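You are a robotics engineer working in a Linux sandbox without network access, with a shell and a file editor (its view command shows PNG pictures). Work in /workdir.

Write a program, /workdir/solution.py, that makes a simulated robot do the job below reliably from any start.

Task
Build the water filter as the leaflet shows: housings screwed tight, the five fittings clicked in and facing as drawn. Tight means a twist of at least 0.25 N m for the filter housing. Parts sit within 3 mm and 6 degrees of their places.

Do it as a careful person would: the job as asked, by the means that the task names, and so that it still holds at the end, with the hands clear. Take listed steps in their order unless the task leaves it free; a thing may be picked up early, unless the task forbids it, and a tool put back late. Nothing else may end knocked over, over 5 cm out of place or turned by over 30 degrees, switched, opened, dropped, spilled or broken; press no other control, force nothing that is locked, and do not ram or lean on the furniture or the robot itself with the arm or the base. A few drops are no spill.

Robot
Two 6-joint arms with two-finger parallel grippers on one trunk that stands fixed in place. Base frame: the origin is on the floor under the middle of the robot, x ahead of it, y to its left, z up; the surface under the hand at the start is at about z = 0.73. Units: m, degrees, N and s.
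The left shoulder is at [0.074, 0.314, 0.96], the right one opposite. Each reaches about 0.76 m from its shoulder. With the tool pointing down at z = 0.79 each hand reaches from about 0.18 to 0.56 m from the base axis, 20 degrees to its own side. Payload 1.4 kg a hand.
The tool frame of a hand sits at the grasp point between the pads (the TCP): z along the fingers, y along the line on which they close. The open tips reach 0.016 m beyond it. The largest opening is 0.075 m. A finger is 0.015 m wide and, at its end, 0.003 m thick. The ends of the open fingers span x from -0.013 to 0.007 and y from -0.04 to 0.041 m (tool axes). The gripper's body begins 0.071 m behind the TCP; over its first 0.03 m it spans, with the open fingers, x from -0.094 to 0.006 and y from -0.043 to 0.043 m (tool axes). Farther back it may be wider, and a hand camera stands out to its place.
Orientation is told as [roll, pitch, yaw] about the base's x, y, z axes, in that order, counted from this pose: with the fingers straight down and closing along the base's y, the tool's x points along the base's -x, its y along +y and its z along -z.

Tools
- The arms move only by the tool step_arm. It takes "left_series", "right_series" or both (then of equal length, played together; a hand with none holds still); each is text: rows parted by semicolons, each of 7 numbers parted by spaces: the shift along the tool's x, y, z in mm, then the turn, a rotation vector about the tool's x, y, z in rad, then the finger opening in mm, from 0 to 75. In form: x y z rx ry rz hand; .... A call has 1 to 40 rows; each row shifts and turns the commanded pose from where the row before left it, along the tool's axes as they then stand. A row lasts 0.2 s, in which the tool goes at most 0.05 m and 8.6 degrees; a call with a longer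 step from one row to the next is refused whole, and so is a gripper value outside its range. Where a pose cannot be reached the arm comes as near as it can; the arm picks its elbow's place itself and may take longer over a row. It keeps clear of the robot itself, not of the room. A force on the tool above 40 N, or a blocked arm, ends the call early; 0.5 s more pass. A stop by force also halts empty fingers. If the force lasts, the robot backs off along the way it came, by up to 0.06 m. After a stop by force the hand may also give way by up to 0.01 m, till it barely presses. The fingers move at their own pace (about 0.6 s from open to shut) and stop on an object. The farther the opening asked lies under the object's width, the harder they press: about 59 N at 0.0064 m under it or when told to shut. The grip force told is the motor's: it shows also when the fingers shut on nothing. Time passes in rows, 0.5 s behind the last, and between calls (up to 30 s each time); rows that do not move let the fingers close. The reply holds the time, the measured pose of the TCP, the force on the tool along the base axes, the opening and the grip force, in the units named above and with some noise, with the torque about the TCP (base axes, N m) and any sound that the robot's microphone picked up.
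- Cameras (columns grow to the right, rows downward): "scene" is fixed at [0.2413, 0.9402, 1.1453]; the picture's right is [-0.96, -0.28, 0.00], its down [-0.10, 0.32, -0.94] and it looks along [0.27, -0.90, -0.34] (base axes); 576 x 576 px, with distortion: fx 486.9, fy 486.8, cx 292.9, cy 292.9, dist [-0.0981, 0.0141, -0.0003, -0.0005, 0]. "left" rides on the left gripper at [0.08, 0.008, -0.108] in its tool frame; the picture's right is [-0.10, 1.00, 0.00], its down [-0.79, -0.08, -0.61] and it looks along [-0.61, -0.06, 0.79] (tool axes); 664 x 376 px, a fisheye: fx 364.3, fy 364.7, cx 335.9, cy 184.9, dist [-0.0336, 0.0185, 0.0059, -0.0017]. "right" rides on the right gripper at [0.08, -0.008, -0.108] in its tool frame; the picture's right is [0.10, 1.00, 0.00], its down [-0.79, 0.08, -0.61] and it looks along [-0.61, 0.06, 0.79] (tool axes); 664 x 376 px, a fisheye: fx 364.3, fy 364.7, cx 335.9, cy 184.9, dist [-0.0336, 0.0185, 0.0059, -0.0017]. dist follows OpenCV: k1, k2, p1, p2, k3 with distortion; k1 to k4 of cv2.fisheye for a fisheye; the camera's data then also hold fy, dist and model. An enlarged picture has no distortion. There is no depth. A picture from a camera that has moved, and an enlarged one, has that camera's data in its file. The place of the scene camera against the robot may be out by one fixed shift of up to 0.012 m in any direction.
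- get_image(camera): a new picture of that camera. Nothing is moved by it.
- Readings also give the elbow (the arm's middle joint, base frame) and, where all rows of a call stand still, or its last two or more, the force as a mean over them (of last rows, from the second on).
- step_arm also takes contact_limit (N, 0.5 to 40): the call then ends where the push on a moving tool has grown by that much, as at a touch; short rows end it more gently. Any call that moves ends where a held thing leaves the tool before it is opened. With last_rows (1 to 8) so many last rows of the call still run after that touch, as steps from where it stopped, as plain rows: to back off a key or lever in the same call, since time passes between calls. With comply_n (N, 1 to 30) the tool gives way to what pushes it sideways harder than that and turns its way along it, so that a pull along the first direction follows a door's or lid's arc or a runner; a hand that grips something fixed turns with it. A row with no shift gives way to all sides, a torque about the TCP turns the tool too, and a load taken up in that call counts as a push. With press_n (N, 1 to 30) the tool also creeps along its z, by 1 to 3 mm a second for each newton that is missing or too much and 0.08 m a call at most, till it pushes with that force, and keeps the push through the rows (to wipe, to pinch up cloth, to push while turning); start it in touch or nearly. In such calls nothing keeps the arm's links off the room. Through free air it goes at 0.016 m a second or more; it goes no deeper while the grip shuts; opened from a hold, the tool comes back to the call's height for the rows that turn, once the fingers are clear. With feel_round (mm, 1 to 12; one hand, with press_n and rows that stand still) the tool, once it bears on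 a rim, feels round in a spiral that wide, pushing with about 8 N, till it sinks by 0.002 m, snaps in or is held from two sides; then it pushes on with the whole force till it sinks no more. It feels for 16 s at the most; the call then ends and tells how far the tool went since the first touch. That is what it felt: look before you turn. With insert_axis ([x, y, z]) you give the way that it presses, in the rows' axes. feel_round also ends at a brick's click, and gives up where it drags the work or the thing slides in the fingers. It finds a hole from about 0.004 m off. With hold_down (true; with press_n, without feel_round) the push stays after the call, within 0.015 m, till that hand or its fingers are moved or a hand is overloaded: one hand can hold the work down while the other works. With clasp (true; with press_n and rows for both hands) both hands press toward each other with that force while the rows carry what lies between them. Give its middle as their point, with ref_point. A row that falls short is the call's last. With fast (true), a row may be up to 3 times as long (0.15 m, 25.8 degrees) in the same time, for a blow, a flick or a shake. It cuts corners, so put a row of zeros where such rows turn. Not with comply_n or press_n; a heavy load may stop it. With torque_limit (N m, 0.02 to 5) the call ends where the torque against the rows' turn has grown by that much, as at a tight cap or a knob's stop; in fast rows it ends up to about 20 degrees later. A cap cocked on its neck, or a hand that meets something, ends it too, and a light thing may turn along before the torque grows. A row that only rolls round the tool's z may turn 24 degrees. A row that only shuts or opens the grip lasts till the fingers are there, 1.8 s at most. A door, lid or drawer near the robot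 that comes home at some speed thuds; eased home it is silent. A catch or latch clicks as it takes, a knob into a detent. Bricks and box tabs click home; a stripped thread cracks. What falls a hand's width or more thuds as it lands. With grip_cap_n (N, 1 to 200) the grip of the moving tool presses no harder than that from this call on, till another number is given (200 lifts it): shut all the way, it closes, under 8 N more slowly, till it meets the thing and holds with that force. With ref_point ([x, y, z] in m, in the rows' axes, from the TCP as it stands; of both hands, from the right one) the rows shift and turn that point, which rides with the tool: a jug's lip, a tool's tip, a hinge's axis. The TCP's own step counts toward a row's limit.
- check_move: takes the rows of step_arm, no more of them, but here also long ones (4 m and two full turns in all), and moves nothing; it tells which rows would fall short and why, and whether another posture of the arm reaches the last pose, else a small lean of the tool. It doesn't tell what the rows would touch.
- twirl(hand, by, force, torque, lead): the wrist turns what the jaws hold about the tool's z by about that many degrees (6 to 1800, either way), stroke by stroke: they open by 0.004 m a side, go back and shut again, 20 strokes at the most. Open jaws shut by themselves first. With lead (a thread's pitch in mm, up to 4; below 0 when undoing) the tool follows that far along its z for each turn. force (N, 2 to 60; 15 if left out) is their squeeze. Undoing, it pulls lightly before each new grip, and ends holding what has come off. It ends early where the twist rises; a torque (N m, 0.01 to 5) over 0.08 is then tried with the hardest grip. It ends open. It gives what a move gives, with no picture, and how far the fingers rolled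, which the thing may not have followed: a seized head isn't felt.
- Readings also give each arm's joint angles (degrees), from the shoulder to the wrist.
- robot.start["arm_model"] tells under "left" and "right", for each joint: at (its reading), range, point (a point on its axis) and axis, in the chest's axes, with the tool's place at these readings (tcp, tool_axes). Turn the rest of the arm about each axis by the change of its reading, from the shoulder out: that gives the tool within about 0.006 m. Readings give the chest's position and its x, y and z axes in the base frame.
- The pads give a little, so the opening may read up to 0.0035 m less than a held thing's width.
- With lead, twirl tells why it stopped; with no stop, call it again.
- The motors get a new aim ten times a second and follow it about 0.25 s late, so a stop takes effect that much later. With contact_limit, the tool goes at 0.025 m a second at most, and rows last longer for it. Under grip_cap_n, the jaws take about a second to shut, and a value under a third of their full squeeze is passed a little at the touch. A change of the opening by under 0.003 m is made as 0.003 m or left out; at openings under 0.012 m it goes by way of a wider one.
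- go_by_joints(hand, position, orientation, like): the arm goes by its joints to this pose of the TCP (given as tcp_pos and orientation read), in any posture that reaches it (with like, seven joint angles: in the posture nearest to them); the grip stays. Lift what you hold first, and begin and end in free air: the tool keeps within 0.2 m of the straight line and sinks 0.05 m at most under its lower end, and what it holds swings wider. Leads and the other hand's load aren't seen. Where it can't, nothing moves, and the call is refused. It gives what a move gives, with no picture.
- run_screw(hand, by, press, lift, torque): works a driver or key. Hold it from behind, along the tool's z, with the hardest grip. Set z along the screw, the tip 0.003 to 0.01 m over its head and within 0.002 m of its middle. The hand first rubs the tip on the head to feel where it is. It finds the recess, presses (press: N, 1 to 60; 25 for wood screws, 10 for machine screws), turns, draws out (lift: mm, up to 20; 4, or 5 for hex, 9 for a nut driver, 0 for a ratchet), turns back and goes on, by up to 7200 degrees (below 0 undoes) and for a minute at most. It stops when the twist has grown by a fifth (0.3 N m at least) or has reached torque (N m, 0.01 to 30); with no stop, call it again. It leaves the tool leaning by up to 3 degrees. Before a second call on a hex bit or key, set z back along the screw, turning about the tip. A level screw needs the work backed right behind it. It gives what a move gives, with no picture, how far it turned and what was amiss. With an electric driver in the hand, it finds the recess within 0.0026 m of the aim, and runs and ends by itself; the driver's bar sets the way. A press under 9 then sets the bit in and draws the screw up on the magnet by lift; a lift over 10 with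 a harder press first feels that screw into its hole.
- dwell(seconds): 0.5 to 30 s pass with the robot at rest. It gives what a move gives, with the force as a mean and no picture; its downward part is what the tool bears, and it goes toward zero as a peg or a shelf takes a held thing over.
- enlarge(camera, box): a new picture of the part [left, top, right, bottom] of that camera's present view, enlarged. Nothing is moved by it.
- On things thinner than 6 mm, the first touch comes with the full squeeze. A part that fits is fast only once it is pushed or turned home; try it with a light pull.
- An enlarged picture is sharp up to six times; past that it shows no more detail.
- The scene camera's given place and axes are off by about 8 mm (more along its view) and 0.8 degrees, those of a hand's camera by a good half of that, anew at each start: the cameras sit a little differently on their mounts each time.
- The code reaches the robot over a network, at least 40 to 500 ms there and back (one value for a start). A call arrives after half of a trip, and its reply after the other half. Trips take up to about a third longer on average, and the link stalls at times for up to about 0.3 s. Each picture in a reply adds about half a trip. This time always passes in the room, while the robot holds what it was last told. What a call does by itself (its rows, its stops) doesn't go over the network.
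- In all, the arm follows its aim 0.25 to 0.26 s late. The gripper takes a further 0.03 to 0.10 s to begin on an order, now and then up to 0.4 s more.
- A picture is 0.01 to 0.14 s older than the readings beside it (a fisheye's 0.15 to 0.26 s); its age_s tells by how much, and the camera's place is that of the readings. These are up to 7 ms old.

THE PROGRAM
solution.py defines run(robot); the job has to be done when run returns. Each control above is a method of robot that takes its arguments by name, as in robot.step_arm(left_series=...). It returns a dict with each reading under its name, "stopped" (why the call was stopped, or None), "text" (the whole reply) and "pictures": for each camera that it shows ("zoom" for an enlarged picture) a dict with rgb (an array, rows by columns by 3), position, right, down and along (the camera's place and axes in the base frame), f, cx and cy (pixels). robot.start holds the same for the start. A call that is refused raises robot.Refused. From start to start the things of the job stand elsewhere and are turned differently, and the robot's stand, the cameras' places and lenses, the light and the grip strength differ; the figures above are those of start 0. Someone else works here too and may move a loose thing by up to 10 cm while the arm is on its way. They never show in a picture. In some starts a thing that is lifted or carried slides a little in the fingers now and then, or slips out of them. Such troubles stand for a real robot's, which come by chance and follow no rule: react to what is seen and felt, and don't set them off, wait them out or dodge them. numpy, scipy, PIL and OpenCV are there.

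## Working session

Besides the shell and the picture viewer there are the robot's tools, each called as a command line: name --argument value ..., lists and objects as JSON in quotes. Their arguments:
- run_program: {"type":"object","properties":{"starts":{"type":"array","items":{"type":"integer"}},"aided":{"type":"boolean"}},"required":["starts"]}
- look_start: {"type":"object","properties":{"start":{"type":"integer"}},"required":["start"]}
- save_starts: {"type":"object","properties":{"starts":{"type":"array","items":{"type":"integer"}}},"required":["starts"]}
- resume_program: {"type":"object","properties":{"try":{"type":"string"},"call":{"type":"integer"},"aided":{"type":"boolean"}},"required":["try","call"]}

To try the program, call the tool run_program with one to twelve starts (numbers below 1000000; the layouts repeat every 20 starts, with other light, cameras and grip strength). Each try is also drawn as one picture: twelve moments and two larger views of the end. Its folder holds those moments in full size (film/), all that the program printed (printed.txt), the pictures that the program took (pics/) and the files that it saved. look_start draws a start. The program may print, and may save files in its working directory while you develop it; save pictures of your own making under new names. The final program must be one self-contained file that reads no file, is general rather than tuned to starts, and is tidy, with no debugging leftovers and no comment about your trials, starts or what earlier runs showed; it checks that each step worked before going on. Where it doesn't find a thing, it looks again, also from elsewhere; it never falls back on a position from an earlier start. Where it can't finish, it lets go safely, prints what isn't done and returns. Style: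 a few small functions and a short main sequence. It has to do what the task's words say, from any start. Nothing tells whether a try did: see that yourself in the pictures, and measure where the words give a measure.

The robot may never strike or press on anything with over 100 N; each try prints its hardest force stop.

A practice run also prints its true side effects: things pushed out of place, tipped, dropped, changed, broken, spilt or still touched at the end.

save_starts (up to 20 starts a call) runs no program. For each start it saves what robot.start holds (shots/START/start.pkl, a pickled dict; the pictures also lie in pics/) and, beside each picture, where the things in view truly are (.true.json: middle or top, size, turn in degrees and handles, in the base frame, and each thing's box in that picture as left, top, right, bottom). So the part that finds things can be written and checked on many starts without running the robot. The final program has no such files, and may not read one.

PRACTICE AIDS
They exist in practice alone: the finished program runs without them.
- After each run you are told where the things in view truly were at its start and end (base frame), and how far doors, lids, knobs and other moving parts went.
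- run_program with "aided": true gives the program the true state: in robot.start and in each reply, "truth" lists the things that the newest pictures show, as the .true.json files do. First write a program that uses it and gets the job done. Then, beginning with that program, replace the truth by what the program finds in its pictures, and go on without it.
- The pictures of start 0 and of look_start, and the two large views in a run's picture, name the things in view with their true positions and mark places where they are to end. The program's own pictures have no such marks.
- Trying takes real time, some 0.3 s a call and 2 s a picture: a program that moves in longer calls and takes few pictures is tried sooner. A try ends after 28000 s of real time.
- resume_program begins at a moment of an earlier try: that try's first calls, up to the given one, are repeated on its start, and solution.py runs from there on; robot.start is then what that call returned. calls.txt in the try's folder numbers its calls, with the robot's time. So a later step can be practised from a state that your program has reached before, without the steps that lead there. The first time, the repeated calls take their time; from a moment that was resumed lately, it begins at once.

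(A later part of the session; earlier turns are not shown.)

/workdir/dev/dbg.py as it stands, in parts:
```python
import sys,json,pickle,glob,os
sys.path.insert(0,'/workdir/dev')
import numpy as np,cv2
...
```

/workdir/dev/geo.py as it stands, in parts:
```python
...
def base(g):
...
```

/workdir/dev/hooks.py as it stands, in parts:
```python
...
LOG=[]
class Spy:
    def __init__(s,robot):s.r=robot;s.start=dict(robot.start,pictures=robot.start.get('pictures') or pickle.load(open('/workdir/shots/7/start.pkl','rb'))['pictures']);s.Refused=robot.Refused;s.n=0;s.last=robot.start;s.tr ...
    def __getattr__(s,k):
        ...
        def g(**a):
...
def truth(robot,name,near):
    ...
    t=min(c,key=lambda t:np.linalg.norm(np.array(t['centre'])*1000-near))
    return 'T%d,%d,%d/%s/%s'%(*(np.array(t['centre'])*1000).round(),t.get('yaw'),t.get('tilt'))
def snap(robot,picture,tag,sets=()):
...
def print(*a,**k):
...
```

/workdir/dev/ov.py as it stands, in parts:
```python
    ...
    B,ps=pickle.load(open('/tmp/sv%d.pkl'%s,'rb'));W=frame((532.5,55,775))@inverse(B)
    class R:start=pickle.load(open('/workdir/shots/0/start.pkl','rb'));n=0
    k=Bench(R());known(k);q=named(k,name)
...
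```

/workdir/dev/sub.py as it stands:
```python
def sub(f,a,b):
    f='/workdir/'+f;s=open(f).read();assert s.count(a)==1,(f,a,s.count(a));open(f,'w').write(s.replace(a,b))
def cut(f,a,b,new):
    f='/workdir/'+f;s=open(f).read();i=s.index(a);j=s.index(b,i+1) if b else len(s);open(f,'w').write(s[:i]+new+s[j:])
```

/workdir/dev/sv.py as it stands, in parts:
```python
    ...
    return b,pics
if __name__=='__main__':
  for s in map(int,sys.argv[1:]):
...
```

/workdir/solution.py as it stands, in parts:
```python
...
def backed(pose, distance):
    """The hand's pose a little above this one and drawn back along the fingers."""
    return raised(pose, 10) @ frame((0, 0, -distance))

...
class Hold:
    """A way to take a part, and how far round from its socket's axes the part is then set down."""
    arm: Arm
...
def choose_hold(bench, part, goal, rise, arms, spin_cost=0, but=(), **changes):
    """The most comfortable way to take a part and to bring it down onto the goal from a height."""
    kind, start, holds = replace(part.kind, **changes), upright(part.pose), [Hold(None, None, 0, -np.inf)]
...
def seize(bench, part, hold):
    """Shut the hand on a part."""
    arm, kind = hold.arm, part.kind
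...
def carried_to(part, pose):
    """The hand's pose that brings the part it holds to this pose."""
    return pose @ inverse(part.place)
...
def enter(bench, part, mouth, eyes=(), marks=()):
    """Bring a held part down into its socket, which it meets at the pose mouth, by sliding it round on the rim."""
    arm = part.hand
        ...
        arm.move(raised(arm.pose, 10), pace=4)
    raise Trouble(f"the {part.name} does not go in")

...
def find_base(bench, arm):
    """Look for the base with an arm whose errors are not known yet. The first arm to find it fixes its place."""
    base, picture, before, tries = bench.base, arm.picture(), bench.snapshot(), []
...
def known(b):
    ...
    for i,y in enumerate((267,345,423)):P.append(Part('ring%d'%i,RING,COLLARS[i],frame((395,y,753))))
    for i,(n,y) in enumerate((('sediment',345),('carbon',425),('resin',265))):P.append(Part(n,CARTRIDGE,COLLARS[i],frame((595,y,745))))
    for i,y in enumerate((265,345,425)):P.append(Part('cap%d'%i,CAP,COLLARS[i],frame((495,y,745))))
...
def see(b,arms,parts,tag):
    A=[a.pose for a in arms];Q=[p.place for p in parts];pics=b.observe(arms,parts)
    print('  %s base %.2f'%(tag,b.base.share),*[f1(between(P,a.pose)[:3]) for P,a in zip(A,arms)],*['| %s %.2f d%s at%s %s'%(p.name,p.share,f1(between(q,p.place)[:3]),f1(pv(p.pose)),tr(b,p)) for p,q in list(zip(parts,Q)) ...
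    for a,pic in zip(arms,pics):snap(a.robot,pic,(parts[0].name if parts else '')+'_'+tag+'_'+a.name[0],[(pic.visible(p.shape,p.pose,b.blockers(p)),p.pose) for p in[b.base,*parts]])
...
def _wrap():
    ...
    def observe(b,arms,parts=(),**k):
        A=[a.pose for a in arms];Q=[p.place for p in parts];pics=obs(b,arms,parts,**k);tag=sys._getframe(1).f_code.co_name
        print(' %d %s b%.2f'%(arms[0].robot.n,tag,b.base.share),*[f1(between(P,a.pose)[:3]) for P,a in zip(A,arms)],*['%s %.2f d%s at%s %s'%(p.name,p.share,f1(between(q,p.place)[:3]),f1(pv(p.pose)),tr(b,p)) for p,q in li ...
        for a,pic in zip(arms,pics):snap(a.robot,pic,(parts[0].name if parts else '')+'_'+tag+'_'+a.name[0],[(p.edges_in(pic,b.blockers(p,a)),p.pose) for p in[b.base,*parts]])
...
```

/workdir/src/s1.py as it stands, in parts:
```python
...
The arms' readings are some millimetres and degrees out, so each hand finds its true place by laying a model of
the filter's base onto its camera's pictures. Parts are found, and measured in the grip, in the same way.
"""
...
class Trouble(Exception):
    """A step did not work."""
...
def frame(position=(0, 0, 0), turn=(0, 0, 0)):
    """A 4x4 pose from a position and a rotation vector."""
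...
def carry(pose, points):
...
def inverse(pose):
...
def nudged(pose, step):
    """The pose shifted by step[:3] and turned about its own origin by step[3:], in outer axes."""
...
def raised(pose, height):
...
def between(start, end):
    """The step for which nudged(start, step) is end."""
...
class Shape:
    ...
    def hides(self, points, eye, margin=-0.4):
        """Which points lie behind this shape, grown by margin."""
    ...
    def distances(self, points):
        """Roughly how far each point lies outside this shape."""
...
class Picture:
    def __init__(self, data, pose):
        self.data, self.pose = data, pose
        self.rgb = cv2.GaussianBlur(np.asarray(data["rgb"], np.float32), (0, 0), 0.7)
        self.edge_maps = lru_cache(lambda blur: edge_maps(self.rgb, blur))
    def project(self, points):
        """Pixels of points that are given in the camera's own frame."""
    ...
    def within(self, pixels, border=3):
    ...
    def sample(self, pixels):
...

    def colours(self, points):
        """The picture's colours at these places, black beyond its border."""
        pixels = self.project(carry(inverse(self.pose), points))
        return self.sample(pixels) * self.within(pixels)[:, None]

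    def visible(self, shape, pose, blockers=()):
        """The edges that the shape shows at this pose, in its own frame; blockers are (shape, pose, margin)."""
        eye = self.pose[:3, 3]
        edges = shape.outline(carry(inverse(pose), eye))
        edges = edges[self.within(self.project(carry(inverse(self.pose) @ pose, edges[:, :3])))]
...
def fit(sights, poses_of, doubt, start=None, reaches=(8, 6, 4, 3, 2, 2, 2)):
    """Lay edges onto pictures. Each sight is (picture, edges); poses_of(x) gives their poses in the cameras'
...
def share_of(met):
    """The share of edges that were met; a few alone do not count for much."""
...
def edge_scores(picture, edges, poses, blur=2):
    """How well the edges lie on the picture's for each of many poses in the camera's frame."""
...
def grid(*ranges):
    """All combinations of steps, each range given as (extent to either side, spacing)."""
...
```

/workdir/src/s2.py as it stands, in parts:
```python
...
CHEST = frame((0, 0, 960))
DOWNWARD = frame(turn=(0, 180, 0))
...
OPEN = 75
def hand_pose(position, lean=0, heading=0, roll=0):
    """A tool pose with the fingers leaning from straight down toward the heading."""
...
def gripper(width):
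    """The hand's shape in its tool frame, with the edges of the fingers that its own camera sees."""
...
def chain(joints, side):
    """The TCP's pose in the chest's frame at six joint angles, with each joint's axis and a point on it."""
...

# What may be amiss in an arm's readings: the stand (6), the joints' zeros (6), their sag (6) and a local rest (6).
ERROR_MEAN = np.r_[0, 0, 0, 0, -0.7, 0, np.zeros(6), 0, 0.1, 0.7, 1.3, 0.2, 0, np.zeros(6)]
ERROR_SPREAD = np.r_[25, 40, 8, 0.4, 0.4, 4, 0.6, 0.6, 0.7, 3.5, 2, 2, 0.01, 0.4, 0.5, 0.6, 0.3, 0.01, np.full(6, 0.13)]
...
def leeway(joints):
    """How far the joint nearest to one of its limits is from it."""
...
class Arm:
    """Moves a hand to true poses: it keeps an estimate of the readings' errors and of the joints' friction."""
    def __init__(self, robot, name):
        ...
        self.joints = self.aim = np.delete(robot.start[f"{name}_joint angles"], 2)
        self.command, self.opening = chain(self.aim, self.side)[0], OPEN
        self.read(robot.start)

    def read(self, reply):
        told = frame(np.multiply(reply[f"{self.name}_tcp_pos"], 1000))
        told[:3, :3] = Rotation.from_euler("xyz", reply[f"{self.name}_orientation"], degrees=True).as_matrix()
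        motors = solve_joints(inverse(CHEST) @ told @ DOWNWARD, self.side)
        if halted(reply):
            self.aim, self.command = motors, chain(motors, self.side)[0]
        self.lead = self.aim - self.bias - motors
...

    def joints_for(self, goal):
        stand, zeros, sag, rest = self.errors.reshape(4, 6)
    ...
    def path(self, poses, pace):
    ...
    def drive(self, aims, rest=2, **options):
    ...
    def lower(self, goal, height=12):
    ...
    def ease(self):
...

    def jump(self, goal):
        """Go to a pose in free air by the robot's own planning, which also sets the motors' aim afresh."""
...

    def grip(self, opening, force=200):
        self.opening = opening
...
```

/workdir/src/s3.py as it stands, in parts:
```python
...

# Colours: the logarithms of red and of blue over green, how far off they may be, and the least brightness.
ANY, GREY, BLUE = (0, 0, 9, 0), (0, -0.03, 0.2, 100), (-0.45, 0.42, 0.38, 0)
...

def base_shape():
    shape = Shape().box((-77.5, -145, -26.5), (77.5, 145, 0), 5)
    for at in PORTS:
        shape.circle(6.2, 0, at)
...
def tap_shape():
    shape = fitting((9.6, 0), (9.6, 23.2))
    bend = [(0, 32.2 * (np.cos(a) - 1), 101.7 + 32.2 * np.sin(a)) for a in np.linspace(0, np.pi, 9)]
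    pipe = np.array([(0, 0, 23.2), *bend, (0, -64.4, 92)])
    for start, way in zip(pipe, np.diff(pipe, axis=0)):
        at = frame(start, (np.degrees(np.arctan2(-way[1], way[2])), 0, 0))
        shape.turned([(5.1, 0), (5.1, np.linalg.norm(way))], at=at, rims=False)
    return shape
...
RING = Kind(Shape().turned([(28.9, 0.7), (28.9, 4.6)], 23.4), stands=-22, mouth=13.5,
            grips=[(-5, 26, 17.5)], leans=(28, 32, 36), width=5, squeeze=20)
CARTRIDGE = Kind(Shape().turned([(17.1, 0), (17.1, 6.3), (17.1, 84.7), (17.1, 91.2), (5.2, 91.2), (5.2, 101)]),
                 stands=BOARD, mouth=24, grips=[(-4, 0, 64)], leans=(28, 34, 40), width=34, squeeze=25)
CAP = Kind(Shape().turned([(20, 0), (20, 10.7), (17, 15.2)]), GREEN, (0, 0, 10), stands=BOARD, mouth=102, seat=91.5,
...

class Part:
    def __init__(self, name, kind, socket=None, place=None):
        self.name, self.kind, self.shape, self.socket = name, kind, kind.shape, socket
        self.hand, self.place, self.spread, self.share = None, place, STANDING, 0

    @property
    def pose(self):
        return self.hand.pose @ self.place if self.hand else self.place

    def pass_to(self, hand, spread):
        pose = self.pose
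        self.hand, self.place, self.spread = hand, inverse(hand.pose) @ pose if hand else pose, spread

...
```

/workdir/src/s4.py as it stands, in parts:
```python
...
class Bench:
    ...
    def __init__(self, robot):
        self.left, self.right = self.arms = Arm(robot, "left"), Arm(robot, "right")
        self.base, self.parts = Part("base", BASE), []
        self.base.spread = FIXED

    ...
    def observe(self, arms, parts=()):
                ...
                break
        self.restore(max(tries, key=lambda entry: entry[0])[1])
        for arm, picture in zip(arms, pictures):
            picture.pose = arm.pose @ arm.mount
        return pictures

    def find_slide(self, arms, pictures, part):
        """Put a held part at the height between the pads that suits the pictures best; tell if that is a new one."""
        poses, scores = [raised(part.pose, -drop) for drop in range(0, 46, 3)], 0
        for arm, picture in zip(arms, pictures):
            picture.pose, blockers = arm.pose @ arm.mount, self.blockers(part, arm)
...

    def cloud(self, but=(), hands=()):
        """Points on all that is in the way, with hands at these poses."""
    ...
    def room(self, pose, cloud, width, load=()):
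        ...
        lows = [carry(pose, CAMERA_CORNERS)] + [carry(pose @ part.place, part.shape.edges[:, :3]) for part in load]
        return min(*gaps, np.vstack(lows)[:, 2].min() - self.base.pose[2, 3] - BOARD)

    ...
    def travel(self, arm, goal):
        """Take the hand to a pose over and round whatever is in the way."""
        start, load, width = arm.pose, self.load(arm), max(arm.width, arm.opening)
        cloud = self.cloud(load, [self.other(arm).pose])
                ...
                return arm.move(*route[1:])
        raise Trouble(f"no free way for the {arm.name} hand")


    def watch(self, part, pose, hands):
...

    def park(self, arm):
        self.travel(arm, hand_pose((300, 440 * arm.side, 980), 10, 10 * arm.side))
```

View /tmp/m.png

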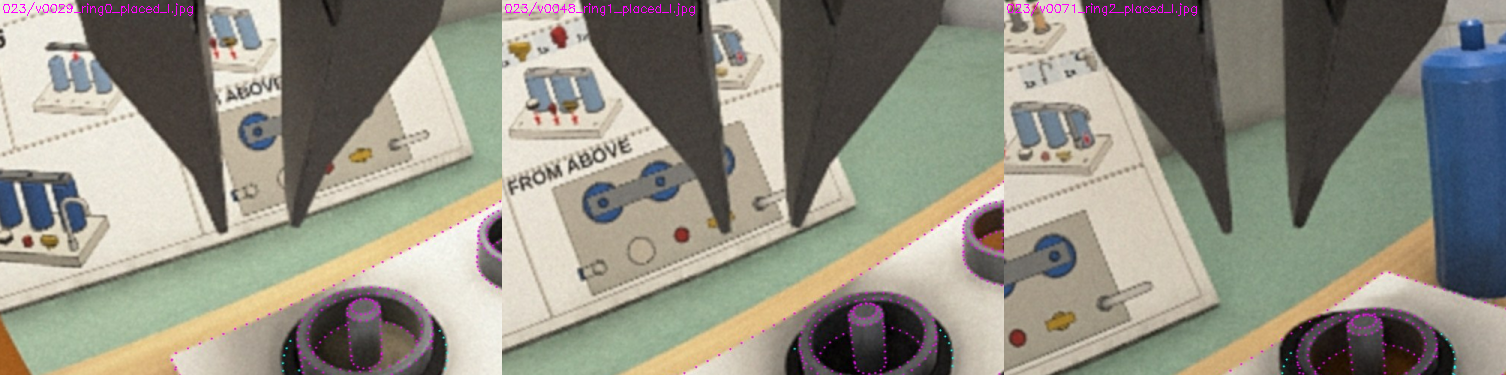

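```bash
cd /workdir && cp -r src src_old1 && python3 - <<'E'
import sys;sys.path.insert(0,'/workdir/dev')
from sub import *
# s1
sub('src/s1.py','''    def __init__(self, data, pose):
        self.data, self.pose = data, pose
''','''    def __init__(self, data, pose):
        self.data, self.pose, self.blockers = data, pose, []
''')
cut('src/s1.py','    def colours(self','    def visible(self','''    def colours(self, points):
        """The picture's colours at these places, and whether it shows them."""
        pixels = self.project(carry(inverse(self.pose), points))
        shown = self.within(pixels)
        for other, place, margin in self.blockers:
            shown &= ~other.hides(carry(inverse(place), points), carry(inverse(place), self.pose[:3, 3]), margin)
        return self.sample(pixels), shown

''')
# s2
sub('src/s2.py','ERROR_MEAN = np.r_[0, 0, 0, 0, -0.7, 0,','ERROR_MEAN = np.r_[-520, 0, -775, 0, -0.7, 0,')
sub('src/s2.py','# What may be amiss in an arm\'s readings: the stand (6), the joints\' zeros (6), their sag (6) and a local rest (6).',
'''# What is unknown of an arm: where it stands against the filter's base (6), its joints' zeros (6), their sag (6)
# and a local rest (6). Until the base is found, it is thought of as in the middle of the robot's reach.''')
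sub('src/s2.py','''        self.command, self.opening = chain(self.aim, self.side)[0], OPEN
''','''        self.command, self.opening = chain(self.aim, self.side)[0], OPEN
        self.adrift, self.placed = True, False
''')
sub('src/s2.py','self.aim, self.command = motors, chain(motors, self.side)[0]','self.aim, self.command, self.adrift = motors, chain(motors, self.side)[0], True')
sub('src/s2.py','''    def joints_for(self, goal):''','''    def own(self, pose):
        """A pose that is given in the robot's own frame."""
        return nudged(CHEST, self.errors[:6]) @ inverse(CHEST) @ pose

    def joints_for(self, goal):''')
cut('src/s2.py','    def jump(self','    def grip(self','''    def reset_aim(self):
        """Set the motors' aim afresh, a little higher up in free air: after a stop it is not known exactly."""
        self.aim, self.adrift = self.joints_for(raised(self.pose, 5)), False
        self.command = chain(self.aim, self.side)[0]
        told = CHEST @ self.command @ DOWNWARD
        angles = Rotation.from_matrix(told[:3, :3]).as_euler("xyz", degrees=True)
        self.read(self.robot.go_by_joints(hand=self.name, position=(told[:3, 3] / 1000).tolist(),
                                          orientation=angles.tolist(), like=np.insert(self.aim, 2, 0).tolist()))
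        self.drive([])

''')
# s3
cut('src/s3.py','    bend = [','    for start, way','''    bend = [(0, 23.2), (0, 106), (2, 120), (10, 130), (20.5, 135.5), (31, 137), (44, 136.5), (57, 132), (63.3, 120), (64.5, 93)]
    pipe = np.array([(0, -out, up) for out, up in bend])
''')
sub('src/s3.py','shape.turned([(5.1, 0), (5.1, np','shape.turned([(5, 0), (5, np')
cut('src/s3.py','# Colours:','\n\ndef base_shape','''# Colours: the logarithms of red and of blue over green, how far off they may be, and the range of brightness.
ANY, BLACK, GREY = (0, 0, 9, 0, 256), (0, -0.05, 0.3, 0, 90), (0, -0.03, 0.2, 100, 256)
BLUE, GREEN, RED = (-0.45, 0.42, 0.38, 0, 256), (-0.7, -0.45, 0.38, 0, 256), (0.9, -0.1, 0.48, 0, 256)
YELLOW, ORANGE, CREAM = (0.1, -0.9, 0.38, 0, 256), (0.48, -0.96, 0.4, 0, 256), (0.08, -0.25, 0.3, 100, 256)
''')
sub('src/s3.py','''                 stands=BOARD, mouth=24,''','''                 spot=(0, 0, 50), stands=BOARD, mouth=24,''')
sub('src/s3.py','leans=(28, 32, 36), width=5','leans=(28, 32, 36), headings=range(-10, 11, 10), width=5')
cut('src/s3.py','class Part:','    @property','''class Part:
    """A thing of the job. Its place is told against the base, or against the hand that holds it."""

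    def __init__(self, name, kind, socket=None, place=None):
        self.name, self.kind, self.shape, self.socket = name, kind, kind.shape, socket
        self.hand, self.place, self.spread, self.share, self.home = None, place, STANDING, 0, None

    @property
    def goal(self):
        return raised(self.socket, self.kind.seat)

''')
# s4
sub('src/s4.py','''        self.base, self.parts = Part("base", BASE), []
''','''        self.base, self.parts = Part("base", BASE, place=np.eye(4)), []
''')
sub('src/s4.py','''        self.restore(max(tries, key=lambda entry: entry[0])[1])
        for arm, picture in zip(arms, pictures):
            picture.pose = arm.pose @ arm.mount
''','''        self.restore(max(tries, key=lambda entry: entry[0])[1])
        shares = [part.share for part in parts]
        if max(shares) < 0.45:
            self.restore(before)
        for part, share in zip(parts, shares):
            part.share = share
        for arm, picture in zip(arms, pictures):
            picture.pose, picture.blockers = arm.pose @ arm.mount, [(gripper(round(arm.width)), arm.pose, 2)]
''')
sub('src/s4.py',"min() - self.base.pose[2, 3] - BOARD)","min() - BOARD)")
sub('src/s4.py','''        start, load, width = arm.pose''','''        if arm.adrift:
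            arm.reset_aim()
        start, load, width = arm.pose''')
sub('src/s4.py','''{arm.name} hand")

''','''{arm.name} hand")
''')
cut('src/s4.py','    def park(self',None,'''    def park(self, arm):
        rest = arm.own(hand_pose((300, 440 * arm.side, 980), 10, 10 * arm.side))
        if np.linalg.norm(between(rest, arm.pose)[:3]) > 50:
            self.travel(arm, rest)
''')
sub('src/s4.py','''    def cloud(self''','''    def beneath(self, part):
        """The other parts that have been put on this part's socket."""
        return [other for other in self.parts
                if other is not part and np.linalg.norm(other.pose[:2, 3] - part.socket[:2, 3]) < 10]

    def cloud(self''')
E
cat > src/s5.py <<'E'


# ---------------------------------------------------------------- finding things

# Where a hand looks from: ahead of the robot, out to its own side of the base, height, lean and heading.
VIEWS = [(370, 70, 950, 0, -15), (330, 200, 950, 15, -35), (350, 290, 950, 0, -20), (410, 330, 950, 0, 0),
         (330, 360, 950, -8, 5)]
MORE_VIEWS = [(420, 150, 960, 10, 10), (300, 260, 950, -10, -10), (320, 420, 950, 10, -30), (320, 100, 950, -10, 0)]
TILE = grid((35, 5), (35, 5), (0, 1))


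def painted(picture, points, paint):
    colours, shown = picture.colours(points)
    red, green, blue = np.log(colours + 8).T
    tinted = np.hypot(red - green - paint[0], blue - green - paint[1]) < paint[2]
    return shown & tinted & (paint[3] <= colours.max(1)) & (colours.max(1) < paint[4])


def likely_places(pictures, kind, extent, others=(), blur=2):
    """Upright poses within this extent of the base, the one that suits the pictures' colours and edges best first."""
    found = []
    for middle in grid(*[(size, 75) for size in extent], (0, 1)) + (-30, 0, kind.stands):
        places = middle + TILE
        for other in others:
            places = places[other.shape.distances(carry(inverse(other.pose), places + (0, 0, 5))) > 6]
        near = [picture for picture in pictures if np.linalg.norm(picture.pose[:2, 3] - middle[:2]) < 420]
        for turn in kind.turns if len(places) else ():
            centre = frame(middle, (0, 0, turn))
            poses, scores = np.tile(centre, (len(places), 1, 1)), np.zeros(len(places))
            poses[:, :3, 3] = places
            for picture in near:
                right = painted(picture, places + centre[:3, :3] @ kind.spot, kind.paint)
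                edges = picture.visible(kind.shape, centre) if right.any() else np.zeros((0, 6))
                edges = edges if kind is BASE else edges[edges[:, 2] > -0.1]
                if len(edges) > 12:
                    seen = inverse(picture.pose) @ poses[right]
                    scores[right] += edge_scores(picture, edges[::1 + len(edges) // 70], seen, blur)
            found.append((scores.max(), poses[scores.argmax()]))
    return [pose for score, pose in sorted(found, key=lambda entry: -entry[0]) if score > 0]


def find_base(bench, arm):
    """Look for the base with an arm whose errors are not known yet."""
    picture, before, tries = arm.picture(), bench.snapshot(), [(0.68, bench.snapshot())]
    for pose in likely_places([picture], BASE, (80, 230), blur=4)[:4]:
        bench.restore(before)
        arm.errors, arm.placed = np.r_[between(CHEST, inverse(pose) @ arm.own(CHEST)), arm.errors[6:]], True
        for reaches in (WIDE, NARROW):
            arm.doubt = np.diag(ERROR_SPREAD ** 2)
            bench.match([arm], [picture], [bench.base], reaches)
        tries.append((bench.base.share, bench.snapshot()))
    bench.restore(max(tries, key=lambda entry: entry[0])[1])


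def look_round(bench, views):
    """Pictures of the board from both hands, each with its true pose."""
    pictures = []
    for arm in bench.arms:
        bench.park(bench.other(arm))
        for ahead, out, height, lean, heading in views:
            beside = inverse(bench.left.own(np.eye(4)))[1, 3] + out * arm.side
            bench.travel(arm, arm.own(hand_pose((ahead, beside, height), lean, heading * arm.side)))
            if not arm.placed and arm.find_mount() > 0.6:
                find_base(bench, arm)
            if arm.placed:
                pictures += bench.observe([arm])
    return pictures


def measure(bench, part, pictures):
    """Fit a standing part's place to earlier pictures. Returns how well they bear it out."""
    things = [(thing.shape, thing.pose, 1) for thing in (bench.base, *bench.parts)]
    for reaches in ((7, 5, 4), (3, 2, 2)):
        sights = [(picture, part.edges_in(picture, things + picture.blockers)) for picture in pictures]
        step, _, met = fit(sights, lambda x: [inverse(picture.pose) @ part.moved(x) for picture in pictures],
                           np.diag(STANDING) ** 2, reaches=reaches)
        part.place = part.moved(step)
    return share_of(met)


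def locate(bench, part, pictures):
    """Add a part to the bench if the pictures show one of its kind that is not known yet."""
    tries = [(0.62, None)]
    for pose in likely_places(pictures, part.kind, (150, 450), [bench.base, *bench.parts])[:6]:
        part.place, part.spread = pose, STANDING
        tries.append((measure(bench, part, pictures), part.place))
    part.share, part.place = max(tries, key=lambda entry: entry[0])
    if part.place is not None:
        bench.parts.append(part)


def search(bench, wanted):
    """Find the base and these parts, looking again from elsewhere for any that are missed."""
    bench.parts, pictures = [part for part in bench.parts if part not in wanted], []
    for views in (VIEWS, MORE_VIEWS):
        pictures += look_round(bench, views)
        for part in wanted:
            if part not in bench.parts:
                locate(bench, part, pictures)
        missing = ["base"] * (not all(arm.placed for arm in bench.arms))
        missing += [part.name for part in wanted if part not in bench.parts]
        if not missing:
            return
    raise Trouble("not found: " + ", ".join(missing))
E
cat > src/s6.py <<'E'


# ---------------------------------------------------------------- taking and leaving


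class Missing(Trouble):
    """A part is not where it was thought to be."""


def turned_by(pose, angle):
    return pose @ frame(turn=(0, 0, angle))


def yaw_of(pose):
    return np.degrees(np.arctan2(-pose[0, 1], pose[1, 1]))


def upright(pose):
    return frame(pose[:3, 3], (0, 0, yaw_of(pose)))


def backed(pose, distance=45):
    """The hand's pose a little above this one and drawn back along the fingers."""
    return raised(pose, 10) @ frame((0, 0, -distance))


def carried_to(part, pose):
    """The hand's pose that brings the part it holds to this pose."""
    return pose @ inverse(part.place)


def height_over(part, pose):
    return part.pose[2, 3] - pose[2, 3]


@dataclass
class Hold:
    """A way to take a part, and how far round from its socket's axes the part is then set down."""
    arm: Arm
    grasp: np.ndarray
    spin: float
    mark: float


def choose_hold(bench, part, goal, rise, spin_cost=0):
    """The most comfortable way to take a part and to bring it down onto the goal from a height."""
    kind, start, holds = part.kind, upright(part.pose), [Hold(None, None, 0, -np.inf)]
    cloud, width = bench.surroundings([part, *bench.beneath(part)], [start, goal]), min(OPEN, kind.width + 16)
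    for arm, grip, lean in itertools.product(bench.arms, kind.grips, kind.leans):
        def grasp(heading):
            return frame(turn=(0, 0, heading)) @ hand_pose(grip, lean)

        def marks(headings, poses_for):
            return {heading: bench.comfort(arm, poses_for(grasp(heading)), cloud, width) for heading in headings}
        takes = marks(kind.headings, lambda hand: [start @ hand, backed(start @ hand)])
        if max(takes.values()) > -np.inf:
            sets = marks(HEADINGS if spin_cost < np.inf else kind.headings,
                         lambda hand: [raised(goal, z) @ hand for z in sorted({0, rise / 2, rise})])
            for first, last in itertools.product(takes, sets):
                mark = takes[first] + sets[last] - (spin_cost if last != first else 0)
                holds.append(Hold(arm, grasp(first), last - first, mark))
    return max(holds, key=lambda hold: hold.mark)


def check_grip(part):
    """Make sure that the fingers are still shut on the part."""
    if abs(part.hand.width - part.kind.width) > 2.5 + 0.08 * part.kind.width:
        part.pass_to(None, STANDING)
        raise Missing(f"the {part.name} is not in the fingers")


def seize(bench, part, hold):
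    """Shut the hand on a part."""
    arm, kind = hold.arm, part.kind
    if arm is None:
        raise Trouble(f"the {part.name} is out of reach")
    bench.park(bench.other(arm))
    arm.opening = min(OPEN, kind.width + (13 if kind is RING else 20))
    bench.travel(arm, backed(upright(part.pose) @ hold.grasp))
    bench.observe([arm], [part])
    if part.share < 0.45:
        raise Missing(f"the {part.name} is not where it was")
    arm.settle(upright(part.pose) @ hold.grasp, (2, 2, 1 if kind is RING else 2), 10)
    arm.grip(0, kind.squeeze)
    arm.drive([], 3)
    part.pass_to(arm, (2, 0.7, 2, 3, 3, 3) if kind is RING else HELD)
    if kind is not RING:
        part.place[1, 3] = inverse(hold.grasp)[1, 3]
    check_grip(part)


def take(bench, part, hold):
    """Lift a part, and measure how it lies in the fingers."""
    seize(bench, part, hold)
    arm, part.home, gripped = hold.arm, upright(part.pose), part.place
    arm.move(raised(arm.pose, 20), pace=4)
    arm.move(raised(arm.pose, 20), pace=8)
    check_grip(part)
    bench.observe([arm], [part])
    if np.linalg.norm(between(gripped, part.place)[:3]) > 10:
        raise Trouble(f"the {part.name} has slid in the fingers")


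def leave(bench, part, pose, spread=SEATED):
    """Let go of a part that rests at about this pose, draw the hand back and look at it."""
    arm = part.hand
    arm.ease()
    part.hand, part.place, part.spread = None, pose, spread
    arm.grip(min(OPEN, part.kind.width + 14))
    arm.move(raised(arm.pose, 10), backed(arm.pose), pace=8)
    bench.observe([arm], [part])


def spiral(radius=3, turns=3, count=34):
    share = np.linspace(0, 1, count)
    angle = 2 * np.pi * turns * share
    return radius * np.sqrt(share)[:, None] * np.c_[np.cos(angle), np.sin(angle), 0 * angle]


def enter(bench, part, mouth, arms, marks=(), depth=3):
    """Bring a held part down into its socket, which it meets at the pose mouth, by sliding it round on the rim."""
    arm = part.hand
    for _ in range(8):
        arm.lower(carried_to(part, raised(mouth, 8)), 10)
        check_grip(part)
        bench.observe(arms, [part, *marks])
        arm.settle(carried_to(part, raised(mouth, 2.5)), (1.3, 1.3, 2), 8)
        for offsets in (spiral()[:8], spiral()[7:20], spiral()[19:]):
            arm.rub(carried_to(part, raised(mouth, -2)), mouth[:3, 3], offsets, 2.5)
            if height_over(part, mouth) < -depth:
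                return arm.ease()
        arm.ease()
        arm.move(raised(arm.pose, 10), pace=4)
    raise Trouble(f"the {part.name} does not go in")


def bring(bench, part, goal, marks=(), watched=True, over=22, depth=3):
    """Carry a held part to a height over the mouth of its socket and start it into it. Returns the arms that see it."""
    arm, mouth = part.hand, raised(goal, part.kind.mouth - part.kind.seat)
    hands = [carried_to(part, raised(mouth, z)) for z in (8, over / 2, over)] + [carried_to(part, goal)]
    arms = [arm] + (bench.watch(part, raised(mouth, 8), hands + [backed(hands[-1])]) if watched else [])
    bench.travel(arm, carried_to(part, raised(mouth, over)))
    check_grip(part)
    bench.observe(arms, [part, *marks])
    if over > 40:
        arm.settle(carried_to(part, raised(mouth, over - 20)), (1.5, 1.5, 3), 16)
        arm.move(carried_to(part, raised(mouth, 26)), pace=5)
        bench.observe(arms, [part, *marks])
    enter(bench, part, mouth, arms, marks, depth)
    return arms


def sink(part, goal):
    """Let a part down in its socket as far as it goes."""
    arm = part.hand
    arm.move(carried_to(part, raised(goal, -3)), pace=3, free=False)
    for force in (4, 8):
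        if height_over(part, goal) > 2.5:
            check_grip(part)
            arm.push(carried_to(part, goal), goal[:3, 3], (0, 0, -force))


def check_seated(part, allowed=2.5):
    if part.share < 0.45 or abs(height_over(part, part.goal)) > allowed:
        raise Trouble(f"the {part.name} is not seated")


def put_back(bench, part):
    """Stand a held part where it was taken from."""
    arm = part.hand
    arm.ease()
    arm.move(raised(arm.pose, 20), pace=5)
    bench.travel(arm, carried_to(part, raised(part.home, 25)))
    bench.observe([arm], [part])
    arm.settle(carried_to(part, raised(part.home, 16)), (1.3, 1.3, 2), 8)
    sink(part, part.home)
    leave(bench, part, part.home, STANDING)
E
cat > src/s7.py <<'E'


# ---------------------------------------------------------------- the steps of the leaflet


def fit_ring(bench, part):
    """The ring is barely wider than its collar: hook its free side over the rim, pull it tight and let it fall."""
    hold = choose_hold(bench, part, raised(part.goal, RING.mouth), 25)
    take(bench, part, hold)
    arm, heading = hold.arm, yaw_of(hold.grasp)
    collar = turned_by(part.socket, heading + hold.spin)

    def hooked(pull, height, tilt):
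        ring = collar @ frame((0, pull - 22.85, RING.mouth + height), (tilt, 0, 0)) @ frame((0, 23.7, 0))
        return carried_to(part, turned_by(ring, -heading))
    bench.travel(arm, hooked(-7, 18, 20))
    for _ in range(6):
        check_grip(part)
        bench.observe([arm], [part])
        arm.settle(hooked(-7, -6, 20), (1, 2.5, 1.5), 22)
        arm.move(hooked(9, -6, 20), pace=3, free=False)
        fingertip = carry(inverse(part.place), (3.8, 0, 18.2))[2]
        arm.move(hooked(9, -5.5 - fingertip, 7), pace=3, free=False)
        bench.observe([arm], [part])
        aside, ahead = (inverse(collar) @ part.pose)[:2, 3]
        if abs(aside) < 1.8 and 0.2 < ahead < 4:
            leave(bench, part, part.goal, (0.7, 0.7, 1, 3, 3, 1))
            return check_seated(part)
        arm.move(hooked(-3, 8, 12), hooked(-7, 18, 20), pace=6)
    raise Trouble(f"the {part.name} does not go over its collar")


def fit_on_peg(bench, part):
    """Stand a cartridge on its spigot, or a cap on its cartridge."""
    marks, goal = [other for other in bench.beneath(part) if other.kind is not RING], part.goal
    for cartridge in marks:
        goal = frame((*carry(cartridge.pose, (0, 0, 100))[:2], part.kind.seat))
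    hold = choose_hold(bench, part, goal, 40)
    take(bench, part, hold)
    goal = turned_by(goal, hold.spin)
    bring(bench, part, goal, marks, watched=False)
    sink(part, goal)
    leave(bench, part, goal)
    check_seated(part)


def landmarks(bench, part):
    """The cartridges and housings on the other collars: they stay in view where the base is hidden."""
    tallest = {}
    for other in sorted(bench.parts, key=lambda other: other.shape.skin[:, 2].max()):
        if other is not part and other.spread == SEATED and other.kind.stands == BOARD:
            tallest[round(other.pose[1, 3] / 85)] = other
    return [other for other in tallest.values() if other not in bench.beneath(part) or part.kind is BRACE]


def fit_housing(bench, part):
    """Lower a housing over its cartridge onto the start of its thread."""
    hold = choose_hold(bench, part, raised(part.goal, 5), 120)
    take(bench, part, hold)
    goal = turned_by(part.goal, hold.spin)
    bring(bench, part, goal, landmarks(bench, part), over=116, depth=1.3)
    hold.arm.push(carried_to(part, raised(goal, 6)), goal[:3, 3], (0, 0, -5))
    leave(bench, part, raised(goal, 7))
    if part.share < 0.45 or height_over(part, goal) > 9:
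        raise Trouble(f"the {part.name} is not on its thread")


def choose_stroke(bench, part):
    """The arm, the lean and the headings with which a housing can be turned farthest in one stroke."""
    cloud, strokes = bench.cloud([part, *bench.beneath(part)]), []
    for arm, lean in itertools.product(bench.arms, (46, 52, 58)):
        def free(heading):
            pose = screwing_pose(part, lean, heading)
            return leeway(arm.joints_for(pose)) > 17 and bench.room(pose, cloud, 68) > 9
        runs = [list(run) for fits, run in itertools.groupby(range(90, -91, -5), free) if fits]
        strokes += [(arm, lean, run[:21]) for run in runs]
    if not strokes:
        raise Trouble(f"the {part.name} is out of reach")
    return max(strokes, key=lambda stroke: len(stroke[2]))


def screwing_pose(part, lean, heading):
    return turned_by(part.socket, heading) @ hand_pose((-3, 0, 111), lean)


def tighten(bench, part):
    """Screw a housing down, stroke by stroke, till the twist has risen by well over 0.25 N m.
    The squeeze is kept so low that the pads slip before the thread comes to harm."""
    arm, lean, headings = choose_stroke(bench, part)
    first, last, heading = headings[0], headings[-1], headings[len(headings) // 2]

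    def swing(start, end, down=0):
        steps = np.linspace(start, end, 2 + int(abs(end - start) / 8))[1:]
        arm.move(*[raised(screwing_pose(part, lean, step), -down) for step in steps], pace=45, free=not down)
        return arm.reply[f"{arm.name}_moment"][2]
    bench.park(bench.other(arm))
    arm.opening = 68
    bench.travel(arm, backed(screwing_pose(part, lean, heading)))
    bench.observe([arm], [part, *landmarks(bench, part)])
    arm.move(screwing_pose(part, lean, heading), pace=8)
    idle, turned, twist, squeeze = [], 0, 0, 21
    while twist < 0.4 and turned < 1700 and squeeze < 50:
        swing(heading, first)
        arm.grip(0, squeeze)
        heading, slips = first, 0
        while heading > last and twist < 0.4 and slips < 6:
            step = min(heading - last, 3 if twist > 0.13 else 20 if turned > 800 else 100)
            reading = swing(heading, heading - step, down=2)
            twist = reading - np.median(idle) if idle else 0
            idle += [reading] * (twist < 0.13)
            heading, turned, slips = heading - step, turned + step, slips + (twist > 0.13)
        squeeze += 7 * (slips == 6)
        arm.ease()
        arm.grip(66)
    arm.move(backed(arm.pose), pace=8)
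    part.place = part.goal
    bench.observe([arm], [part, *landmarks(bench, part)])
    if twist < 0.4:
        raise Trouble(f"the {part.name} does not get tight")
    check_seated(part)


def fit_brace(bench, part):
    """The pegs are at the edge of the arms' reach, so the brace goes on tipped a little toward the robot."""
    goal = part.goal @ frame(turn=(0, -9, 0))
    part.place = turned_by(part.place, 180 * round(-yaw_of(part.place) / 180))
    hold = choose_hold(bench, part, goal, 30, spin_cost=np.inf)
    take(bench, part, hold)
    bring(bench, part, goal, landmarks(bench, part), over=18)
    sink(part, raised(part.goal @ frame(turn=(0, -5, 0)), 2))
    leave(bench, part, part.goal)
    check_seated(part)


def fit_fitting(bench, part):
    """Put a fitting into its port, turn it to face as drawn and push till it clicks.
    Where no one grip does all that, it is left standing in the port and taken afresh."""
    goal, started = part.goal, raised(part.goal, 2.5)
    if np.linalg.norm(between(goal, part.pose)[:3]) > 8:
        hold = choose_hold(bench, part, goal, 35, spin_cost=15)
        take(bench, part, hold)
        bring(bench, part, turned_by(goal, hold.spin))
        hold.arm.push(carried_to(part, turned_by(started, hold.spin)), goal[:3, 3], (0, 0, -4))
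        if hold.spin:
            leave(bench, part, turned_by(started, hold.spin))
    if not part.hand:
        seize(bench, part, choose_hold(bench, part, goal, 0, spin_cost=np.inf))
        part.hand.move(carried_to(part, started), pace=12, free=False)
    arm = part.hand
    for force in (10, 24, 28, 32, 36, 36):
        check_grip(part)
        if "snap" in arm.push(carried_to(part, raised(goal, 2)), goal[:3, 3], (0, 0, -force)):
            leave(bench, part, goal)
            return check_seated(part)
    leave(bench, part, started)
    raise Trouble(f"the {part.name} does not click in")


# ---------------------------------------------------------------- the job


def clear_hands(bench):
    """Put down what is held, open the fingers and take both hands away."""
    for arm in bench.arms:
        for part in bench.load(arm):
            with suppress(Trouble):
                put_back(bench, part)
            part.pass_to(None, STANDING)
        with suppress(Trouble):
            arm.ease()
            arm.grip(min(OPEN, arm.width + 14))
            arm.move(raised(arm.pose, 20), pace=5)
    for arm in bench.arms:
        bench.park(arm)


def do(bench, step, part):
    """Do a step, with up to three fresh beginnings."""
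    for left in (3, 2, 1, 0):
        try:
            return step(bench, part)
        except Trouble as trouble:
            if not left:
                raise
            print(f"Trying again: {trouble}.")
            clear_hands(bench)
            if isinstance(trouble, Missing):
                search(bench, [part])


def parts_of_the_kit():
    """All parts by name, those that are easiest to find first."""
    parts = [Part(f"{name} {k + 1}", kind) for name, kind in (("housing", HOUSING), ("cap", CAP)) for k in range(3)]
    parts += [Part(f"{name} cartridge", replace(CARTRIDGE, paint=paint), COLLARS[k])
              for name, paint, k in (("resin", ORANGE, 2), ("carbon", BLACK, 1), ("sediment", CREAM, 0))]
    parts += [Part(f"ring {k + 1}", RING) for k in range(3)] + [Part("brace", BRACE, COLLARS[1])]
    parts += [Part(name, kind, PORTS[k]) for name, kind, k in
              (("drain", DRAIN, 2), ("valve", VALVE, 3), ("gauge", GAUGE, 1), ("tap", TAP, 4), ("elbow", ELBOW, 0))]
    return {part.name: part for part in parts}


def share_out(parts):
    """Give each of the parts that are alike a collar."""
    for kind in (RING, CAP):
        alike = sorted((part for part in parts if part.kind is kind), key=lambda part: part.pose[1, 3])
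        for part, collar in zip(alike, COLLARS):
            part.socket = collar
    outer, middle, inner = sorted((part for part in parts if part.kind is HOUSING), key=lambda part: part.pose[1, 3])
    outer.socket, inner.socket, middle.socket = COLLARS


def steps_of_the_leaflet(parts):
    def in_turn(word):
        return sorted((part for part in parts.values() if word in part.name), key=lambda part: -part.socket[1, 3])
    steps = [(fit_ring, part) for part in in_turn("ring")]
    steps += [(fit_on_peg, part) for part in in_turn("cartridge") + in_turn("cap")]
    steps += [(step, part) for part in in_turn("housing") for step in (fit_housing, tighten)]
    steps += [(fit_brace, parts["brace"])]
    return steps + [(fit_fitting, parts[name]) for name in ("drain", "valve", "gauge", "elbow", "tap")]


def run(robot):
    bench, parts = Bench(robot), parts_of_the_kit()
    steps = [(None, part) for part in parts.values()]
    try:
        search(bench, list(parts.values()))
        share_out(parts.values())
        steps = steps_of_the_leaflet(parts)
        while steps:
            do(bench, *steps[0])
            steps.pop(0)
        print("The filter is built.")
    except (Trouble, robot.Refused) as trouble:
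        print(f"Given up: {trouble}. Not fitted: {', '.join(dict.fromkeys(part.name for _, part in steps))}.")
    with suppress(Trouble, robot.Refused):
        clear_hands(bench)
E
cat > dev/common.py <<'E'
O=np.array([532.5,55,775])
def known(b):
    P=parts_of_the_kit();at={'ring':[(395,y,753) for y in(267,345,423)],'cap':[(495,y,745) for y in(265,345,425)],'housing':[(595,y,745) for y in(-155,-240,-325)]}
    for n,ps in at.items():
        for k,p in enumerate(ps):P['%s %d'%(n,k+1)].place=frame(p-O)
    for n,p in(('sediment cartridge',(595,345,745)),('carbon cartridge',(595,425,745)),('resin cartridge',(595,265,745)),('brace',(380,55,745)),('gauge',(385,-265,761)),('drain',(385,-140,761)),('valve',(385,-200,761)),('elbow',(385,-330,761)),('tap',(479,-175,761))):P[n].place=frame(p-O)
    b.parts=list(P.values());share_out(b.parts);return P
def save(b,tag):
    r=b.left.robot
    st=dict(arms=[{k:v for k,v in a.__dict__.items() if k not in('robot','lens','reply','picture')} for a in b.arms],parts={p.name:{k:(v.name if isinstance(v,Arm) else v) for k,v in p.__dict__.items() if k not in('kind','shape')} for p in b.parts},n=r.n)
    pickle.dump(st,open('state_%s.pkl'%tag,'wb'))
def load(b,path):
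    st=pickle.load(open('/workdir/runs/'+path,'rb'));P=known(b);b.left.robot.n=st['n']
    for a,d in zip(b.arms,st['arms']):a.__dict__.update(d)
    if 'base' in st:
        for a in b.arms:a.errors=a.errors-np.r_[O,np.zeros(21)];a.adrift=False;a.placed=a is b.left
        for n,d in st['parts'].items():
            if n[:3] in('rin','cap','sed','car','res'):
                p=P[n[:-1]+' %d'%(int(n[-1])+1) if n[-1].isdigit() else n+' cartridge'];p.place=frame(-O)@d['place'] if n[:3]!='rin' else p.goal;p.spread=SEATED
        return P
    for p in b.parts:
        p.__dict__.update(st['parts'][p.name])
        if p.hand:p.hand=getattr(b,p.hand)
    return P
TN={'tap':'spout','rin':'sealing','sed':'sediment','car':'carbon','res':'resin','cap':'cap','hou':'housing','bra':'brace','gau':'gauge','dra':'drain','elb':'elbow','val':'valve'}
def tr(b,part):return truth(b.left.robot,TN[part.name[:3]],part.pose[:3,3]+O)
def f1(v):return '['+' '.join('%.1f'%x for x in v)+']'
def pv(P):return between(np.eye(4),P)
E
cat > dev/trace.py <<'E'
import sys,functools
def _wrap():
    global _obs,choose_hold,choose_stroke,do,locate,find_base,run,_run
    _obs=obs=Bench.observe
    def observe(b,arms,parts=(),**k):
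        A=[a.pose for a in arms];Q=[p.place for p in parts];pics=obs(b,arms,parts,**k);tag=sys._getframe(1).f_code.co_name
        print(' %d %s b%.2f'%(arms[0].robot.n,tag,b.base.share),*[f1(between(P,a.pose)[:3]) for P,a in zip(A,arms)],*['%s %.2f d%s at%s %s'%(p.name[:9],p.share,f1(between(q,p.place)[:3]),f1(pv(p.pose)),tr(b,p) or'') for p,q in list(zip(parts,Q))[:1]],*['%.2f'%p.share for p in parts[1:]],'w%.1f'%arms[0].width)
        for a,pic in zip(arms,pics):snap(a.robot,pic,(parts[0].name[:9] if parts else '')+'_'+tag+'_'+a.name[0],[(p.edges_in(pic,b.blockers(p,a)),p.pose) for p in[b.base,*parts]])
        return pics
    Bench.observe=observe
    mv=Arm.move
    def move(a,*g,**k):
        mv(a,*g,**k);tag=sys._getframe(1).f_code.co_name
        if k.get('free')==False:print('    ~',a.robot.n,tag,'%.0f'%yaw_of(g[-1]),f1(between(g[-1],a.pose)[:3]),'M',a.reply[a.name+'_moment'][2],'w%.1f'%a.width)
    Arm.move=move
    rb=Arm.rub
    def rub(a,P,*g):
        rb(a,P,*g);print('    rub',a.robot.n,f1(between(P,a.pose)))
    Arm.rub=rub
    pu=Arm.push
    def push(a,P,pt,F):
        h=pu(a,P,pt,F);print('    push',a.robot.n,F[2],f1(between(P,a.pose)),h);return h
    Arm.push=push
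    wa=Bench.watch
    def watch(b,*a):
        r=wa(b,*a);print('  eye',f1(r[0].pose[:3,3]) if r else 'NONE');return r
    Bench.watch=watch
    ch,cs,d,lo,fb=choose_hold,choose_stroke,do,locate,find_base
    def choose_hold(b,part,*a,**k):
        h=ch(b,part,*a,**k)
        if h.arm:print('HOLD',part.name,h.arm.name,'z %.0f lean %.0f head %.0f spin %.0f mark %.1f'%(h.grasp[2,3],np.degrees(np.arccos(-h.grasp[2,2])),yaw_of(h.grasp),h.spin,h.mark))
        return h
    def choose_stroke(b,part):
        r=cs(b,part);print('STROKE',r[0].name,r[1],r[2][0],r[2][-1]);return r
    def do(b,step,part):
        r=b.left.robot;tag='%s_%s'%(step.__name__,part.name.replace(' ',''))
        b.left.drive([],1);save(b,tag);print('STEP',tag,'call',r.n,'t%.0f cpu%.0f'%(b.left.reply['clock'],time.process_time()))
        return d(b,step,part)
    def locate(b,part,pics):
        lo(b,part,pics);print('  found',part.name,'%.2f'%part.share,f1(pv(part.pose)[[0,1,5]]+(*O[:2],0)) if part.place is not None else 'NO')
    def find_base(b,a):
        fb(b,a);print('  base',a.name,a.placed,'%.2f'%b.base.share,f1(a.errors[:12]))
    _run=run
    def run(robot,f=None):
        robot=Spy(robot)
        try:(f or globals().get('trial') or _run)(robot)
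        except Exception:print(traceback.format_exc())
        print('END t%.0f cpu%.0f'%(robot.last['clock'],time.process_time()));pickle.dump(LOG,open('log.pkl','wb'))
_wrap()
E
sed -i "s/(np.array(t\['centre'\])\*1000).round()/(np.array(t['centre'])*1000-O).round()/" dev/hooks.py
cat > dev/fake.py <<'E'
"""kinematic dry run: no vision, no contact"""
import sys;sys.path.insert(0,'/workdir')
import solution as S
from solution import *
class Robot:
    class Refused(Exception):pass
    def __init__(s):
        s.start=pickle.load(open('/workdir/shots/0/start.pkl','rb'));s.n=0;s.t=0;s.r={k:v for k,v in s.start.items() if k!='pictures'};s.truth=None
    def reply(s):
        s.n+=1;s.t+=.8
        for a in s.b.arms:
            told=CHEST@a.command@DOWNWARD;load=s.b.load(a)
            s.r[a.name+'_tcp_pos']=told[:3,3]/1000;s.r[a.name+'_orientation']=Rotation.from_matrix(told[:3,:3]).as_euler('xyz',degrees=True)
            s.r[a.name+'_width']=(a.opening or s.w)/1000;s.r[a.name+'_moment']=[0,0,.6 if s.k>22 else .1]
        return dict(s.r,clock=s.t,heard='snap')
    def step_arm(s,**k):
        s.t+=.2*(1+[v for n,v in k.items() if 'series' in n][0].count(';'));s.k+=sys._getframe(4).f_code.co_name in('move','swing');return s.reply()
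    def go_by_joints(s,**k):return s.reply()
def make():
    r=Robot();b=r.b=Bench(r);P=known(b);r.k=0;r.w=0
    for a in b.arms:a.errors=np.r_[-O,np.zeros(21)];a.friction=a.friction*0;a.placed=True
    S.FRICTION=S.FRICTION*0
    def observe(b,arms,parts=()):
        r.t+=.5
        for p in[b.base,*parts]:p.share=1
    Bench.observe=observe
    def rub(a,P,pt,o,f):a.move(raised(P,-2))
    Arm.rub=rub;Arm.push=lambda a,P,pt,F:(a.move(P),'snap')[1]
    S.save=lambda *a:None;pr=S.print;S.print=lambda *a:None if a[0].startswith('    ') else pr(*a)
    return r,b,P
if __name__=='__main__':
    r,b,P=make()
    for k,(step,part) in enumerate(steps_of_the_leaflet(P)):
        if k<int(sys.argv[1]):part.place=part.goal;part.spread=SEATED;continue
        r.w=part.kind.width;r.k=0
        try:
            print(step.__name__,end=' ');t=time.time();step(b,part);print('   ok t%.0f cpu %.0f'%(r.t,time.time()-t))
        except Trouble as e:print('TROUBLE',e);part.hand=None;part.place=part.goal;part.spread=SEATED
E
dev/mk.sh; OMP_NUM_THREADS=1 python3 dev/fake.py 0 2>&1 | tail -90
```

```text
fit_ring HOLD ring 1 left z 18 lean 28 head -0 spin -30 mark -16.5
TROUBLE the ring 1 does not go over its collar
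fit_ring HOLD ring 2 left z 18 lean 32 head -0 spin -30 mark -18.0
TROUBLE the ring 2 does not go over its collar
fit_ring HOLD ring 3 left z 18 lean 36 head 10 spin -30 mark -17.4
TROUBLE the ring 3 does not go over its collar
fit_on_peg HOLD sediment cartridge left z 64 lean 40 head 10 spin -30 mark -0.5
   ok t415 cpu 2
fit_on_peg HOLD carbon cartridge left z 64 lean 40 head 20 spin -40 mark -1.5
   ok t458 cpu 2
fit_on_peg HOLD resin cartridge left z 64 lean 40 head -0 spin -20 mark -5.4
   ok t501 cpu 2
fit_on_peg HOLD cap 1 left z 18 lean 40 head -10 spin -10 mark -0.5
   ok t541 cpu 1
fit_on_peg HOLD cap 2 left z 18 lean 40 head 10 spin -40 mark -1.1
   ok t582 cpu 1
fit_on_peg HOLD cap 3 left z 18 lean 40 head 20 spin -50 mark -8.7
   ok t626 cpu 1
fit_housing HOLD housing 3 right z 94 lean 69 head -0 spin 60 mark -8.6
  eye [-123.6 154.1 68.4]
   ok t688 cpu 4
tighten STROKE left 46 50 -50
Traceback (most recent call last):
  File "/workdir/dev/fake.py", line 37, in <module>
    print(step.__name__,end=' ');t=time.time();step(b,part);print('   ok t%.0f cpu %.0f'%(r.t,time.time()-t))
                                               ~~~~^^^^^^^^
  File "/workdir/solution.py", line 1299, in tighten
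    idle += [reading] * (twist < 0.13)
            ~~~~~~~~~~^~~~~~~~~~~~~~~~
TypeError: can't multiply sequence by non-int of type 'numpy.bool'
```

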